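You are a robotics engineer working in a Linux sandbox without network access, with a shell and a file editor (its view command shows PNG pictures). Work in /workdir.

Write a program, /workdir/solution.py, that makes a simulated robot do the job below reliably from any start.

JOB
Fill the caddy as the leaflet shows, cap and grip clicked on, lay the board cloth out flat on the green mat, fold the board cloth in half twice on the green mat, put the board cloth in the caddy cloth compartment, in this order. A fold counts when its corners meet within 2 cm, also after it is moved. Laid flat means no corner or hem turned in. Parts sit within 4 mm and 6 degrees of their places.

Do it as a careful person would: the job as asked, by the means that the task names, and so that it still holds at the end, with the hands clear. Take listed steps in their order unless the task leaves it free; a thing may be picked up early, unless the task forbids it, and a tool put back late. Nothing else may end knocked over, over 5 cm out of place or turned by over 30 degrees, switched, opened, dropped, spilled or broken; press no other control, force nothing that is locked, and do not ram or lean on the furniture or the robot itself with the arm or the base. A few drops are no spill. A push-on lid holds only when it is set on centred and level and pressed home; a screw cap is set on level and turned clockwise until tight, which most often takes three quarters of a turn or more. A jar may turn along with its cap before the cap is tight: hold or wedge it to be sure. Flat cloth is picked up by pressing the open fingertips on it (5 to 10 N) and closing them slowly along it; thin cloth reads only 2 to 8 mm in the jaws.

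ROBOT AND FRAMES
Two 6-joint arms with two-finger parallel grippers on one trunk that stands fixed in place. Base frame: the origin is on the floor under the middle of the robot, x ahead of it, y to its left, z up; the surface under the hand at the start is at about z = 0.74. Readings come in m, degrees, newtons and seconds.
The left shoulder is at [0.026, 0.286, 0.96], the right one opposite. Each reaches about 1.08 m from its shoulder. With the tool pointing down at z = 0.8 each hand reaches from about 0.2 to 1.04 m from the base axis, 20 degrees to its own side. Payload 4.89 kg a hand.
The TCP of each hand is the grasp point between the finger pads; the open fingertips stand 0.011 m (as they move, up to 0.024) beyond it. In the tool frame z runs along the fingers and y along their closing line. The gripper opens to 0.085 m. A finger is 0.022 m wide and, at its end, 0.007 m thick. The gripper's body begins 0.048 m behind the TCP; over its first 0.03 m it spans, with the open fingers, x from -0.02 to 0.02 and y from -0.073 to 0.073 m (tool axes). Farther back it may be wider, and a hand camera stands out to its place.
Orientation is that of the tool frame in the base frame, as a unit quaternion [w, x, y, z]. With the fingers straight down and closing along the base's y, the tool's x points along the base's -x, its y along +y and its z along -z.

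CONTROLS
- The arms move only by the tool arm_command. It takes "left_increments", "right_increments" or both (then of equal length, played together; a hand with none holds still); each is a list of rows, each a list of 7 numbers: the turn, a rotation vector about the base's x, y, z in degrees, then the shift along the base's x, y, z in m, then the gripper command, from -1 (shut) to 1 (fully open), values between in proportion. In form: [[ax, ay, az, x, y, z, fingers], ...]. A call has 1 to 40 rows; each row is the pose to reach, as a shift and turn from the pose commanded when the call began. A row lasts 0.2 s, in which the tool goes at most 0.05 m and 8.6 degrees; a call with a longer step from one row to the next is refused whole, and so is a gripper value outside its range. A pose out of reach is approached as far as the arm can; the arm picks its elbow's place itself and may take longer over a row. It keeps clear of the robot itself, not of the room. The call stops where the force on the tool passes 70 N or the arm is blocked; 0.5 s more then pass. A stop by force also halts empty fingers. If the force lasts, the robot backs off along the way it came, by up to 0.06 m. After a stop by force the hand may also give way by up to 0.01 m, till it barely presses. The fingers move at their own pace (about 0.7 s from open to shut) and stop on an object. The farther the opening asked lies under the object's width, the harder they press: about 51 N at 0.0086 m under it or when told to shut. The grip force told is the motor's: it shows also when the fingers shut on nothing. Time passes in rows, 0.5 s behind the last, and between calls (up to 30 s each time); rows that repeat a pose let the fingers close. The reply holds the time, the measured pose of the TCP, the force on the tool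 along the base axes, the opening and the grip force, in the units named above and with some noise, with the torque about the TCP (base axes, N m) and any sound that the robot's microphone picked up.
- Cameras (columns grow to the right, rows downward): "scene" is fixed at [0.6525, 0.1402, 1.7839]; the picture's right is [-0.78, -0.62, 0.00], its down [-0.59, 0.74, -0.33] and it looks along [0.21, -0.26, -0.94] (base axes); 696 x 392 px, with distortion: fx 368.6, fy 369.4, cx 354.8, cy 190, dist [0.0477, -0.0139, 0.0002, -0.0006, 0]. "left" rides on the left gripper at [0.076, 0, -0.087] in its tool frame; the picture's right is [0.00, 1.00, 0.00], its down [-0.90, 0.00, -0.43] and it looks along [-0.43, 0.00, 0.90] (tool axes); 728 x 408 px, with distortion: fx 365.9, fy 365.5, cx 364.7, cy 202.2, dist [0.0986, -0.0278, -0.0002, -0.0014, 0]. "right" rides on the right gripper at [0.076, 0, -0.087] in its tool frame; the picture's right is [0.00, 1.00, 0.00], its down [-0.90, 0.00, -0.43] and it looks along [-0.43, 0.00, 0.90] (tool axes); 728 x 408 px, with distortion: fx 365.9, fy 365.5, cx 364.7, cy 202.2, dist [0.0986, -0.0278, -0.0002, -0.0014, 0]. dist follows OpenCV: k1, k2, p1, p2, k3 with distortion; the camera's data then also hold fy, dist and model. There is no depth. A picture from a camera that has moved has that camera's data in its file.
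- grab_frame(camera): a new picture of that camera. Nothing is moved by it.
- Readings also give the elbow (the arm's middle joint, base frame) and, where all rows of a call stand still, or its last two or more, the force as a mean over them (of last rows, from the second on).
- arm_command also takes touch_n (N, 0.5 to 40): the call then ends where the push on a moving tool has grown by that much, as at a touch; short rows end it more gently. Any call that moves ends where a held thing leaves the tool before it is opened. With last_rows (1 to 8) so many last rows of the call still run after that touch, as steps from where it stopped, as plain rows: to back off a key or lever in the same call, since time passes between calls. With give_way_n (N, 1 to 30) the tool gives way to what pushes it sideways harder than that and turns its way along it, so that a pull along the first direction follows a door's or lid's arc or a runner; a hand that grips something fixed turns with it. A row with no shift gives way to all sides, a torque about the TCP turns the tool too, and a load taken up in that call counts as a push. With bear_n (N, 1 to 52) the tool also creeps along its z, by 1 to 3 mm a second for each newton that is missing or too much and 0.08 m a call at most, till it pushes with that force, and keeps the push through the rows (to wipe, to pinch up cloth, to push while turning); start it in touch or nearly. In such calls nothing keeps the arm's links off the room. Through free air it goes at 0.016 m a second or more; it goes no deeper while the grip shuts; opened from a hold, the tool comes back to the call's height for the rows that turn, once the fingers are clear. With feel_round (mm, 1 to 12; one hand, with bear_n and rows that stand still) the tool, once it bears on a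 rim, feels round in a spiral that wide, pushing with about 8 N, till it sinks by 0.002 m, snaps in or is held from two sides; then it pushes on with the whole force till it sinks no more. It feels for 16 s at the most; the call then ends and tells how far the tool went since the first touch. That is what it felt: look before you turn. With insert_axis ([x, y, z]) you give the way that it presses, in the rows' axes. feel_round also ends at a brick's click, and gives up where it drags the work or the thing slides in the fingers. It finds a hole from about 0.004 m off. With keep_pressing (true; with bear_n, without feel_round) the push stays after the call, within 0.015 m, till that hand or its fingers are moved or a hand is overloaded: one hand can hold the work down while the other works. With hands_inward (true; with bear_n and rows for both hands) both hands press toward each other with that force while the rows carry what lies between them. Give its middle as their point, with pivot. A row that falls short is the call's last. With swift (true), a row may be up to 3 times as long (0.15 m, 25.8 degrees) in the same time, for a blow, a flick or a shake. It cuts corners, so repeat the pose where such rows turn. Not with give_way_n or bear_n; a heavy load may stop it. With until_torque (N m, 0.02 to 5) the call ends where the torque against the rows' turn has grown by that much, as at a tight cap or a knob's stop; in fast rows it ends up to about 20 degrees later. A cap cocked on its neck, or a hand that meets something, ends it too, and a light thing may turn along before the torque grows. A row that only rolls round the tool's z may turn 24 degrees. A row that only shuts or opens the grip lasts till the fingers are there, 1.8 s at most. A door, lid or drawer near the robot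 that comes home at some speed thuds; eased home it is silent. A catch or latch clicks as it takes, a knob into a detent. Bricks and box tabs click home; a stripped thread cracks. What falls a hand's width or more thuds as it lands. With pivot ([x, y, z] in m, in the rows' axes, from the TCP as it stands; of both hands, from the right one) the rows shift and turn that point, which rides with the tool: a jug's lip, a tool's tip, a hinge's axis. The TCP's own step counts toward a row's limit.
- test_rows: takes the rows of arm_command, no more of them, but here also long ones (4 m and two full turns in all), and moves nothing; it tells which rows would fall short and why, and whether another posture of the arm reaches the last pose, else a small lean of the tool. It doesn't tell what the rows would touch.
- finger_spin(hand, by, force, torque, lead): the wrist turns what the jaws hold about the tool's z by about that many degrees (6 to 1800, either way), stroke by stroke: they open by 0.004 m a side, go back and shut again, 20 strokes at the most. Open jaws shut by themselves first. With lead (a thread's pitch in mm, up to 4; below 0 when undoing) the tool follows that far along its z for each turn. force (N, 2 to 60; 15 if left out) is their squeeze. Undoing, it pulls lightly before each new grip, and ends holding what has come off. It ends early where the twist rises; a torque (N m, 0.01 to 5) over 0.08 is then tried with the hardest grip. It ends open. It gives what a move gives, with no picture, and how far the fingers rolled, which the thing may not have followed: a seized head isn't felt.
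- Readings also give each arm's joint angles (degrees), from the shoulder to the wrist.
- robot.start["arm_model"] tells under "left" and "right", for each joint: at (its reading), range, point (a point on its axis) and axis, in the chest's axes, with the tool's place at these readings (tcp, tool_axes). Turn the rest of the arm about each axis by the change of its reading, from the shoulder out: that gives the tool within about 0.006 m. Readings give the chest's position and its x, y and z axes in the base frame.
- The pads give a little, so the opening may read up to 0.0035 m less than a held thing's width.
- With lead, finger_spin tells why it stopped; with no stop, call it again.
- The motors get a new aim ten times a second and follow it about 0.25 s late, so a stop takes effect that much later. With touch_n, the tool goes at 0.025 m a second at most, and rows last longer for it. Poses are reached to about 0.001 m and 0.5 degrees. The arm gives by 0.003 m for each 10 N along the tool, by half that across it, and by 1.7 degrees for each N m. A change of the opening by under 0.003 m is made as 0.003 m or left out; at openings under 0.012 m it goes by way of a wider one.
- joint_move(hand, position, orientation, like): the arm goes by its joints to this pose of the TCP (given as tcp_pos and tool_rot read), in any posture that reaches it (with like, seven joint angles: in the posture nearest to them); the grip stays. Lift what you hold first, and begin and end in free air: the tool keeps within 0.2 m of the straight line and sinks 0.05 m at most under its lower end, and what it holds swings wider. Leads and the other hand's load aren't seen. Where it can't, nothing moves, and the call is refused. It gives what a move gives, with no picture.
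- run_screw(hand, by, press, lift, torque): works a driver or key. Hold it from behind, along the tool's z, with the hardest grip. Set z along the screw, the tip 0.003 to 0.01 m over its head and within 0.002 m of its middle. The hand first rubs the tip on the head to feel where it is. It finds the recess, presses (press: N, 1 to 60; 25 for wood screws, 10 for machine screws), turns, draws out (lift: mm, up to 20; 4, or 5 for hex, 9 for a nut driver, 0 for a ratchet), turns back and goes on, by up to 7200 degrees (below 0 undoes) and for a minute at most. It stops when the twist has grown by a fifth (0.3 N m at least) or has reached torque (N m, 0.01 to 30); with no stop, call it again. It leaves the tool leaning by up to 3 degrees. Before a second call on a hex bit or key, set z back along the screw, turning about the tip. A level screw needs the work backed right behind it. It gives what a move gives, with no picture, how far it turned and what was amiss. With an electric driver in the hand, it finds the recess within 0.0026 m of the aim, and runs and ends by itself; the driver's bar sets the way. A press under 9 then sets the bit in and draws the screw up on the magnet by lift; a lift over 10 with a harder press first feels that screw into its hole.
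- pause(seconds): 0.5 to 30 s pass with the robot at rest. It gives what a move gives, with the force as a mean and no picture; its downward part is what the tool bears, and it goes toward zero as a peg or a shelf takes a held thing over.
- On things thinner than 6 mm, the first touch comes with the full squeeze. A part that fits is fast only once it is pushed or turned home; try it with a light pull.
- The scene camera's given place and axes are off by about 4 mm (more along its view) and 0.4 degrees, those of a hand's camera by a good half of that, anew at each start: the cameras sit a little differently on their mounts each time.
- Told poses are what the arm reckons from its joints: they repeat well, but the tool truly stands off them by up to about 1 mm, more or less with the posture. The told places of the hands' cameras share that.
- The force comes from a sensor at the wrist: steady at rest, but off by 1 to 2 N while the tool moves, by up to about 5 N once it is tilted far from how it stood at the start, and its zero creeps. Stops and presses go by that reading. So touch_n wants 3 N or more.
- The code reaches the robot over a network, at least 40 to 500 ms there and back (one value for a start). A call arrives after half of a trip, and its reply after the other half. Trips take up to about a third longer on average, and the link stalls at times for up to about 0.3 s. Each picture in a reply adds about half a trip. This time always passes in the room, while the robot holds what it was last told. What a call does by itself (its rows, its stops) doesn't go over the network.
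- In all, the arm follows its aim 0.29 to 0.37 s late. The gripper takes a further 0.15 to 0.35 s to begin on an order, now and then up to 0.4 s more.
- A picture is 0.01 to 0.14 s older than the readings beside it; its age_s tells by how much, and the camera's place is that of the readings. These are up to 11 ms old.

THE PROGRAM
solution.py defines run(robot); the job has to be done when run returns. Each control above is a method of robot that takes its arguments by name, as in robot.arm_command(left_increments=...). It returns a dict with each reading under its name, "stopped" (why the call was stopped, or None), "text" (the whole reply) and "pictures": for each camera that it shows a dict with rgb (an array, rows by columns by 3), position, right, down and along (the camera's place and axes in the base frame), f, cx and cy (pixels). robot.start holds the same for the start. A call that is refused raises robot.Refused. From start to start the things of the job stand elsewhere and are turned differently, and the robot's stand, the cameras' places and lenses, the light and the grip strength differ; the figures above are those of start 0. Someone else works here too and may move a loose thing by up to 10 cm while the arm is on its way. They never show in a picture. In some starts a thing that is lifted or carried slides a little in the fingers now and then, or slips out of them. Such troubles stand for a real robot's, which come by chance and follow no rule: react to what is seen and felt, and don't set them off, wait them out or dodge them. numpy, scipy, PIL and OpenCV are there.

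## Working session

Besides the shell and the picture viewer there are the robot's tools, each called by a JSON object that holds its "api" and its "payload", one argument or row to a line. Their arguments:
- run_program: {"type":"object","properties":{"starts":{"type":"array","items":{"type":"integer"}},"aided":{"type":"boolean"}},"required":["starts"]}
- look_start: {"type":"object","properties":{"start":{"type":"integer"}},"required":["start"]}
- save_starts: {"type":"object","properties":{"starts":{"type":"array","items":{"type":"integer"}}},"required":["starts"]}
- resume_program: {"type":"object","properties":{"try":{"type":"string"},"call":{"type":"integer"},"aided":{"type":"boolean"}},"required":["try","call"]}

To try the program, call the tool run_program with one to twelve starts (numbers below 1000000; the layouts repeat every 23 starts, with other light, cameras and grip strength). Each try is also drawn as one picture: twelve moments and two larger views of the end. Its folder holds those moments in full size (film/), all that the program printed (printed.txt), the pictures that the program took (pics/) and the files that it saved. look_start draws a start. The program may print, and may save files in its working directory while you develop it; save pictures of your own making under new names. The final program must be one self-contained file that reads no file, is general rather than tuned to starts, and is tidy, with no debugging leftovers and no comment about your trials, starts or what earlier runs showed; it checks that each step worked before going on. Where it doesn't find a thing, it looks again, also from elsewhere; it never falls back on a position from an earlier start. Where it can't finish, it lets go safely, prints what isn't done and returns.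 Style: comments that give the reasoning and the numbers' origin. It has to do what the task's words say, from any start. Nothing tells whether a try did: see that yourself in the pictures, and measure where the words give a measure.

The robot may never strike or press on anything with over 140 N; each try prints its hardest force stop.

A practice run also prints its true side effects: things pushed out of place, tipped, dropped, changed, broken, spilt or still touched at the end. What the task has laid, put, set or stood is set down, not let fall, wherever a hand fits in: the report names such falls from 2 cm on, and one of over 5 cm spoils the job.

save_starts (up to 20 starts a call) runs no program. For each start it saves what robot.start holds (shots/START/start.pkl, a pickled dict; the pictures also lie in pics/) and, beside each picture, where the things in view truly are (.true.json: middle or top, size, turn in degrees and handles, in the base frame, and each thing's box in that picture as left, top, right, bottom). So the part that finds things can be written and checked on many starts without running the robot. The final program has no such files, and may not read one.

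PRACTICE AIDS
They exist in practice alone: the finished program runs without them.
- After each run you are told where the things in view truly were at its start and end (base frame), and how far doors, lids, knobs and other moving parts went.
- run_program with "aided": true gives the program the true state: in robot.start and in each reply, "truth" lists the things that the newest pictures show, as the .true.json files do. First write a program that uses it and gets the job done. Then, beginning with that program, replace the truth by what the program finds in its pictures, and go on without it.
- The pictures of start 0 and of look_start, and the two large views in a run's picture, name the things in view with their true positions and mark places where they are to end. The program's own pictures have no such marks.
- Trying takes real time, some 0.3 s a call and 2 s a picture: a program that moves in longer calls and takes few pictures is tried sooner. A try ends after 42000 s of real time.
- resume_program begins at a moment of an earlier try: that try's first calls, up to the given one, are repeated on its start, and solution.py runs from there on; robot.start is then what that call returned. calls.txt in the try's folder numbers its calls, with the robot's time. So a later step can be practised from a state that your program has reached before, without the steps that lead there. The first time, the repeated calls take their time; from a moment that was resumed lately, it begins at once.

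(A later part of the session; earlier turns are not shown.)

```bash
cd /workdir; python3 dev/layers.py 077; for d in runs/077_start*; do awk -v d=$d '/^FOLD1/{p=1;print d} /^STOWED|SPOILT/{if(p)print; p=0} p&&/^  pinched|LOST|scooped|  faces|more tilt|   !/{print}' $d/log.txt; done | cut -c1-170
```

```text
077_start28 540 
   fold1 upper-lower L [-1  2  2] R [4 1 1] flat z [6 1 1 2]
   turned   -26  -7  -3 |   -2   8  -3 |   15  12   2 |   15 -13   3 | max 45 [24]
   laid      -3 -21   2 |    2  10  -5 |    2  16  -4 |    0  -5   8 | max 37 
   FOLD2     -3 -22   2 |    2  10  -5 |    2  15  -4 |   -1  -4   8 | max 37 
   edge       0  -8  -3 |    1   9  -7 |    1   9  -1 |   -2 -11   9 | max 25 
   faces      0  -8  -3 |    1   9  -7 |    2   9  -1 |   -2 -11   9 | max 25 
   over     -24 -15 -13 |    4   8  -2 |   11   7   1 |    8  -2  13 | max 43 
   inlaid    -4 -22   0 |    3   9  -2 |    4  10   0 |   -2   1   4 | max 32 
   STOWED    -4 -22   0 |    4  10  -2 |    4  10   0 |   -3   2   4 | max 33 
077_start29 586 
   fold1 upper-lower L [-5 -5  4] R [-3 -3  4] flat z [3 1 1 5]
   turned   -30 -10  -3 |    0   3  -6 |   10   6   2 |   21   2   6 | max 53 [17]
   laid      -3  -7  -5 |    3   1  -3 |    0   5   1 |    0   2   5 | max 13 
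   FOLD2     -3  -7  -5 |    3   0  -3 |    0   4   1 |   -2   2   5 | max 13 
   edge       0   0  -5 |    5   2  -3 |    3   0   0 |   -6  -3   7 | max 15 
   faces      1  -1  -4 |    6   1  -2 |    4  -1   1 |  -11   1   5 | max 18 
   over     -24  -6  -8 |   -8   0 -12 |    2  -1  -8 |   30   6  29 | max 67 
   inlaid     0  -7  -4 |    7  -1  -2 |    8  -2   3 |  -15   9   4 | max 25 
   STOWED     0  -7  -4 |    7  -1  -2 |    9  -2   3 |  -14   9   5 | max 25 
077_start35 550 
   fold1 upper-lower L [0 2 5] R [3 2 2] flat z [9 1 1 3]
   turned   -33  -7   5 |   -5  -1  -8 |   16   6  -4 |   21   1   8 | max 54 [22]
   laid      -6  -7  -2 |    6  -6  -2 |    5   8   0 |   -5   4   5 | max 18 
   FOLD2     -6  -7  -2 |    6  -6  -2 |    4   8   0 |   -6   4   6 | max 18 
   edge      -4   2  -3 |    5   0  -3 |    4   3   0 |   -4  -3   6 | max 13 
   faces     -6   2  -3 |    6  -1  -3 |    5   2   0 |   -7  -2   4 | max 14 
   over     -22 -52 -41 |    2  10   0 |    6  21  13 |   13  20  30 | max 107 
   inlaid   -14 -43 -10 |   11  13 -11 |   10  14   6 |   -7  15  13 | max 63 
   STOWED   -14 -42 -10 |   11  13 -11 |   10  14   6 |   -7  15  13 | max 62 
077_start35 1112 
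   fold1 upper-lower L [ 3 -2  1] R [ 0 -2  1] flat z [ 1  1 10  1]
   turned    -6  -4  -2 |   -1   7  -7 |   -1  -2   6 |    7  -1   4 | max 15 [16]
   laid      -2  -4  -2 |    2   4  -1 |    0   4   0 |    0  -3   3 | max 8 
   FOLD2     -2  -5  -2 |    2   3  -1 |    0   4   0 |    0  -3   4 | max 9 
   edge      -1  11  -3 |    0  11  -1 |    1  -9   0 |    0 -14   4 | max 25 
   faces     -3  11  -3 |    0  12  -1 |    1  -8   0 |    1 -14   3 | max 26 
   over      -1   8  -2 |    2  11  -5 |   -5 -13   3 |    5  -8   6 | max 26 
   inlaid    -2  13  -2 |    4  12  -1 |   -5 -21   2 |    2  -4   2 | max 34 
   STOWED    -2  13  -2 |    5  12  -1 |   -5 -21   2 |    3  -4   2 | max 34 
077_start39 701 
   fold1 upper-lower L [-3  1  1] R [2 5 1] flat z [1 1 1 1]
   turned   -13 -11   1 |   -7   5  -2 |   10  14   0 |   11  -8   3 | max 34 [16]
   laid      -4 -10   0 |    0  -2  -2 |    2  14  -2 |    2  -3   5 | max 25 
   FOLD2     -4 -10   0 |    0  -2  -2 |    2  14  -2 |    3  -3   5 | max 25 
   edge      -3   0  -3 |   -1   5  -1 |    1   7   0 |    2 -11   2 | max 18 
   faces     -2   0  -3 |    0   5  -1 |    1   7   0 |    1 -11   2 | max 18 
   over      -3  -6  -8 |   -1   9   5 |    2   6   0 |    2 -11   4 | max 20 
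   inlaid     1  -7  -2 |   -6   6  -2 |    0   7   2 |    3  -8   3 | max 17 
   STOWED     1  -6  -2 |   -6   7  -2 |    1   8   2 |    4  -8   2 | max 18 
077_start42 704 
   fold1 upper-lower L [ 6 -5  1] R [-2 -3  1] flat z [2 1 1 1]
   turned   -15  -5  -4 |   -2   1  -7 |    3   6   7 |   15  -1   4 | max 31 [20]
   laid      -3  -3  -3 |    3  -3  -1 |   -1   5   2 |    1  -1   2 | max 9 
   FOLD2     -3  -3  -3 |    4  -3  -1 |   -2   5   2 |    0  -1   3 | max 10 
   edge      -1   5  -4 |    4   1  -1 |    0   1   1 |   -3  -5   2 | max 11 
   faces     -2   4  -4 |    4   1  -1 |    0   0   1 |   -3  -4   2 | max 10 
   over      -6   2  -2 |   -2   1  -6 |    3  -1   0 |    5  -3   7 | max 15 
   inlaid    -1   2  -6 |    2   2  -4 |    0  -1   5 |    1  -3   6 | max 13 
   STOWED    -1   2  -6 |    3   2  -4 |   -1  -1   5 |    1  -3   6 | max 13 
077_start43 744 
   fold1 upper-lower L [-2  1  4] R [12 -2 -2] flat z [6 1 1 1]
   turned   -18  -4  -3 |   -5   2  -4 |   13   4   3 |   11  -3   4 | max 32 [12, 12, 12, 13]
   laid      -2  -3  -6 |    0   1  -4 |    0   3   5 |    4  -3   4 | max 12 
   FOLD2     -2  -3  -6 |    1   1  -4 |    0   3   5 |    3  -2   4 | max 12 
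   edge      -1   9  -7 |    1   9  -4 |    0  -7   7 |    2 -12   6 | max 24 
   faces     -3   9  -7 |    0   9  -4 |   -1  -6   7 |    2 -11   6 | max 24 
   over     -15   6  -4 |   -7   6  -6 |   11  -5   6 |   11  -6   4 | max 29 
   inlaid    -5   5  -9 |    1   5  -6 |    0  -5   6 |    2  -7   7 | max 21 
   STOWED    -5   5  -8 |    1   5  -5 |    2  -5   6 |    3  -6   6 | max 19 
077_start45 734 
   fold1 upper-lower L [ 6 -5  2] R [-4 -3  0] flat z [1 5 9 1]
runs/077_start28
  pinched [('left', [0.84, 0.0058, 0.7434], 0.0018)]
  pinched [('right', [0.7035, 0.0092, 0.7489], 0.0063)]
  scooped 0.0063
  faces [(0.0024, array([-0.29,  0.  , -0.03])), (0.0032, array([-2.91,  1.42, -4.85]))]
STOWED [0.033] 700 area 0.0219
runs/077_start29
  pinched [('left', [0.8412, 0.1063, 0.7433], 0.0059)]
  pinched [('right', [0.7054, 0.107, 0.7481], 0.0073)]
  scooped 0.0066
  faces [(0.0038, array([-2.67, -2.32,  0.14])), (0.0038, array([-1.33, -0.15, -1.21]))]
STOWED [0.025] 765 area 0.0228
runs/077_start35
  pinched [('left', [0.8397, 0.0559, 0.7431], 0.0019)]
  pinched [('right', [0.707, 0.0582, 0.7474], 0.0016)]
  scooped 0.0067
  faces [(0.0043, array([ 1.  ,  0.02, -1.06])), (0.0024, array([ 1.39,  2.04, -0.26]))]
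STOWED [0.063] 711 area 0.0212
runs/077_start35
  pinched [('left', [0.8413, 0.0596, 0.7431], 0.0019)]
  pinched [('right', [0.7049, 0.0597, 0.7476], 0.0027)]
  scooped 0.0024
  faces [(0.0043, array([ 0.56, -0.25, -0.44])), (0.0024, array([ 1.73,  1.63, -0.14]))]
STOWED [0.035] 1268 area 0.0229
runs/077_start39
  pinched [('left', [0.8411, 0.1066, 0.7435], 0.002)]
  pinched [('right', [0.705, 0.1065, 0.7474], 0.0036)]
  scooped 0.0036
  faces [(0.0116, array([0.91, 0.5 , 0.09])), (0.0036, array([0.18, 0.56, 0.08]))]
STOWED [0.018] 877 area 0.0220
runs/077_start42
  pinched [('left', [0.84, 0.1119, 0.743], 0.0022)]
  pinched [('right', [0.7046, 0.1096, 0.7487], 0.0076)]
  scooped 0.0068
  faces [(0.0043, array([-0.31, -1.66,  0.23])), (0.0036, array([ 1.9 , -0.98,  1.03]))]
STOWED [0.013] 886 area 0.0221
runs/077_start43
  pinched [('left', [0.8422, 0.1074, 0.7438], 0.0016)]
  pinched [('right', [0.706, 0.1069, 0.7474], 0.0084)]
  scooped 0.0040
  faces [(0.0044, array([ 1.01, -0.08, -0.61])), (0.0032, array([ 0.3 ,  0.05, -0.32]))]
STOWED [0.02] 926 area 0.0224
runs/077_start45
  pinched [('left', [0.84, 0.111, 0.7432], 0.0019)]
  pinched [('right', [0.706, 0.1088, 0.7484], 0.0089)]
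   ! 783.5000 stopped in row 5 (right hand): the held thing left the tool; the commanded pose is now the measured one
LOST [0.0019, 0.0] stopped in row 5 (right hand): the held thing left the tool; the commanded pose is now the measured one
SPOILT
```

```bash
cd /workdir && python3 dev/stacks.py '077' FOLD2,edge,STOWED 6 >/dev/null; python3 -c "
import cv2; a=cv2.imread('/workdir/dev/a.png'); cv2.imwrite('/workdir/dev/a.png',cv2.resize(a,None,fx=0.8,fy=0.8,interpolation=cv2.INTER_AREA))"
```

```text
(no output)
```

View /workdir/dev/a.png

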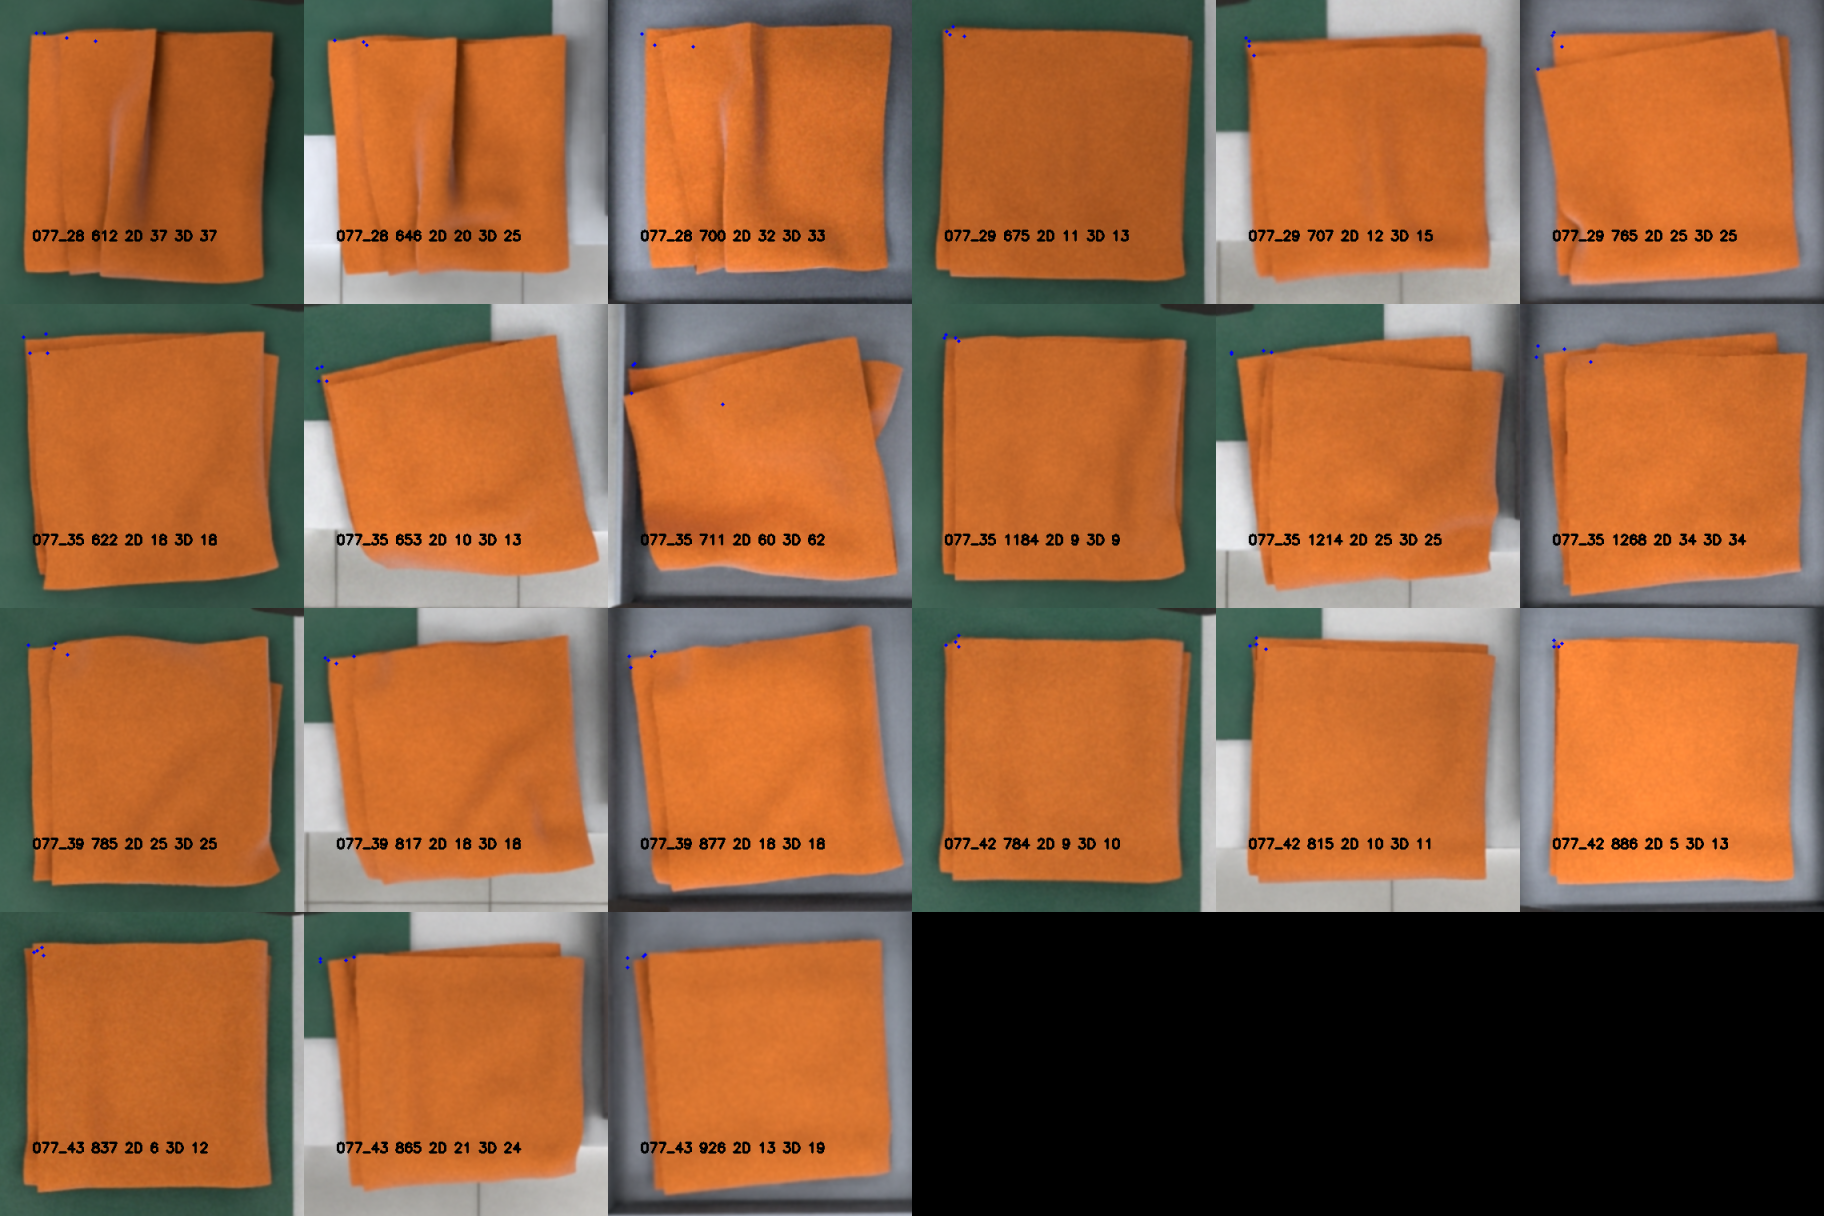

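```bash
cd /workdir && for r in $(ls runs | cut -c1-3 | uniq); do d=$(ls -d runs/${r}_* | head -1); n=$(ls -d runs/${r}_* | wc -l); echo "$r n=$n $(basename $d): $(grep -h -i -o 'scoop[a-z]*\|shovel\|wedge\|spine\|face' $d/solution.py 2>/dev/null | sort | uniq -c | tr -s ' \n' ' ') | $(head -c 150 $d/printed.txt | tr '\n' ' ')"; done | cut -c1-220 | sed -n 1,66p | grep -i "scoop\|spine\|wedge\|shovel"; grep -il "scoop\|spine" dev/*.py
```

```text
031 n=1 031_start9:  2 spine  |   cloth None [[0.835, -0.137, 0.743], [0.833, 0.161, 0.743], [0.831, 0.167, 0.747], [0.831, -0.13, 0.745]] 0.52 0.751 sides [0.008 0.298 0.007 0.297] 
032 n=1 032_start9:  1 spine  |    fold2 area 0.0238 open 0.27 top 0.762 sides [0.013 0.01  0.002 0.009] {'left': array([0.691, 0.069]), 'right': array([ 0.693, -0.051])} edge pinche
033 n=1 033_start9:  1 spine  |   cloth None [[0.835, -0.137, 0.743], [0.833, 0.161, 0.743], [0.831, 0.167, 0.747], [0.831, -0.13, 0.745]] 0.52 0.751 sides [0.008 0.298 0.007 0.297] 
034 n=1 034_start9:  1 face 1 spine  |   cloth None [[0.835, -0.137, 0.743], [0.833, 0.161, 0.743], [0.831, 0.167, 0.747], [0.831, -0.13, 0.745]] 0.52 0.751 sides [0.008 0.298 0.007 0.297] 
035 n=1 035_start9:  1 face 2 scoop 1 scooped 1 spine  |    fold2 area 0.0242 open 0.28 top 0.758 sides [0.016 0.006 0.012 0.007] left [0.0005 0.0003 0.0035] [-1.33  0.04  2.  ] [-0.04, -0.12, 0.0] right [0.
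039 n=1 039_start9:  2 scoop 1 scooped  |    fold2 area 0.0242 open 0.28 top 0.758 sides [0.016 0.006 0.012 0.007] left 3.42 0.7457 [ 0.82 -0.3   7.2 ] [ 0.09 -0.14 -0.02] 0.017 right 3.42 0.7
046 n=1 046_start9:  2 spine  | start [[0.827, 0.093, 0.744], [0.825, 0.087, 0.743], [0.814, 0.092, 0.743], [0.812, 0.09, 0.749]] 0.2800 0.7580 sides [0.016 0.006 0.012 0.007] spread
053 n=1 053_start9:  1 face 3 spine  | 0.6950000000000002 0.011000000000000204 0.0 dart [[0.846, 0.084, 0.744], [0.846, 0.077, 0.744], [0.842, 0.078, 0.743], [0.837, 0.077, 0.748]] 0.2700 0
054 n=1 054_start9:  1 face 3 spine  | 0.6950000000000002 0.011500000000000205 0.055 8 0.0028 dart [[0.847, 0.083, 0.745], [0.848, 0.076, 0.743], [0.844, 0.078, 0.743], [0.794, 0.08, 0.748]
055 n=1 055_start9:  1 spine  | [(array([0.7083, 0.069 , 0.7454]), array([-0.6, -0.1,  1.4]), array([ 0.05, -0.05,  0.03])), (array([ 0.709 , -0.0482,  0.7457]), array([-0.6, -0.1,  
061 n=1 061_start9:  1 face 2 spine  | 0.0036 [0.7248 0.0094 0.743 ] pinched [[0.85, 0.084, 0.744], [0.849, 0.076, 0.743], [0.844, 0.078, 0.743], [0.835, 0.079, 0.748]] 0.2500 0.7650 sides 
063 n=1 063_start9:  3 scoop  | 0.004 [0.8139 0.067  0.7445] pinched [[0.815, 0.085, 0.747], [0.815, 0.076, 0.746], [0.838, 0.068, 0.743], [0.817, 0.076, 0.772]] 0.2500 0.7730 sides 
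065 n=1 065_start9:  1 face 2 spine  | 0.0036 [0.7335 0.0095 0.7433] pinched [[0.852, 0.084, 0.743], [0.851, 0.076, 0.744], [0.844, 0.078, 0.743], [0.84, 0.078, 0.748]] 0.2400 0.7880 sides 
066 n=1 066_start9:  1 face 1 scooped 2 spine  | 0.0132 [0.7249 0.0096 0.7428] scooped [[0.849, 0.084, 0.743], [0.849, 0.076, 0.744], [0.844, 0.078, 0.743], [0.84, 0.076, 0.748]] 0.2500 0.7620 sides 
067 n=1 067_start9:  2 spine  | 0.0064 [ 0.7253 -0.0485  0.7443] pinched [[0.849, 0.083, 0.743], [0.849, 0.076, 0.744], [0.844, 0.078, 0.743], [0.842, 0.075, 0.748]] 0.2400 0.7670 si
068 n=2 068_start2:  2 face 1 scooped 1 scoops 10 spine  | LOST [0.0024, 0.0] stopped in row 3 (right hand): the held thing left the tool; the commanded pose is now the measured one TROUBLE the cloth shows no 
dev/e15.py
dev/e16.py
dev/e17.py
dev/e18.py
dev/e19.py
dev/e23.py
dev/f_cloth_v1.py
dev/sol065.py
dev/t_carry_corner.pyhead: cannot open 'runs/002_start1/printed.txt' for reading: No such file or directory
```

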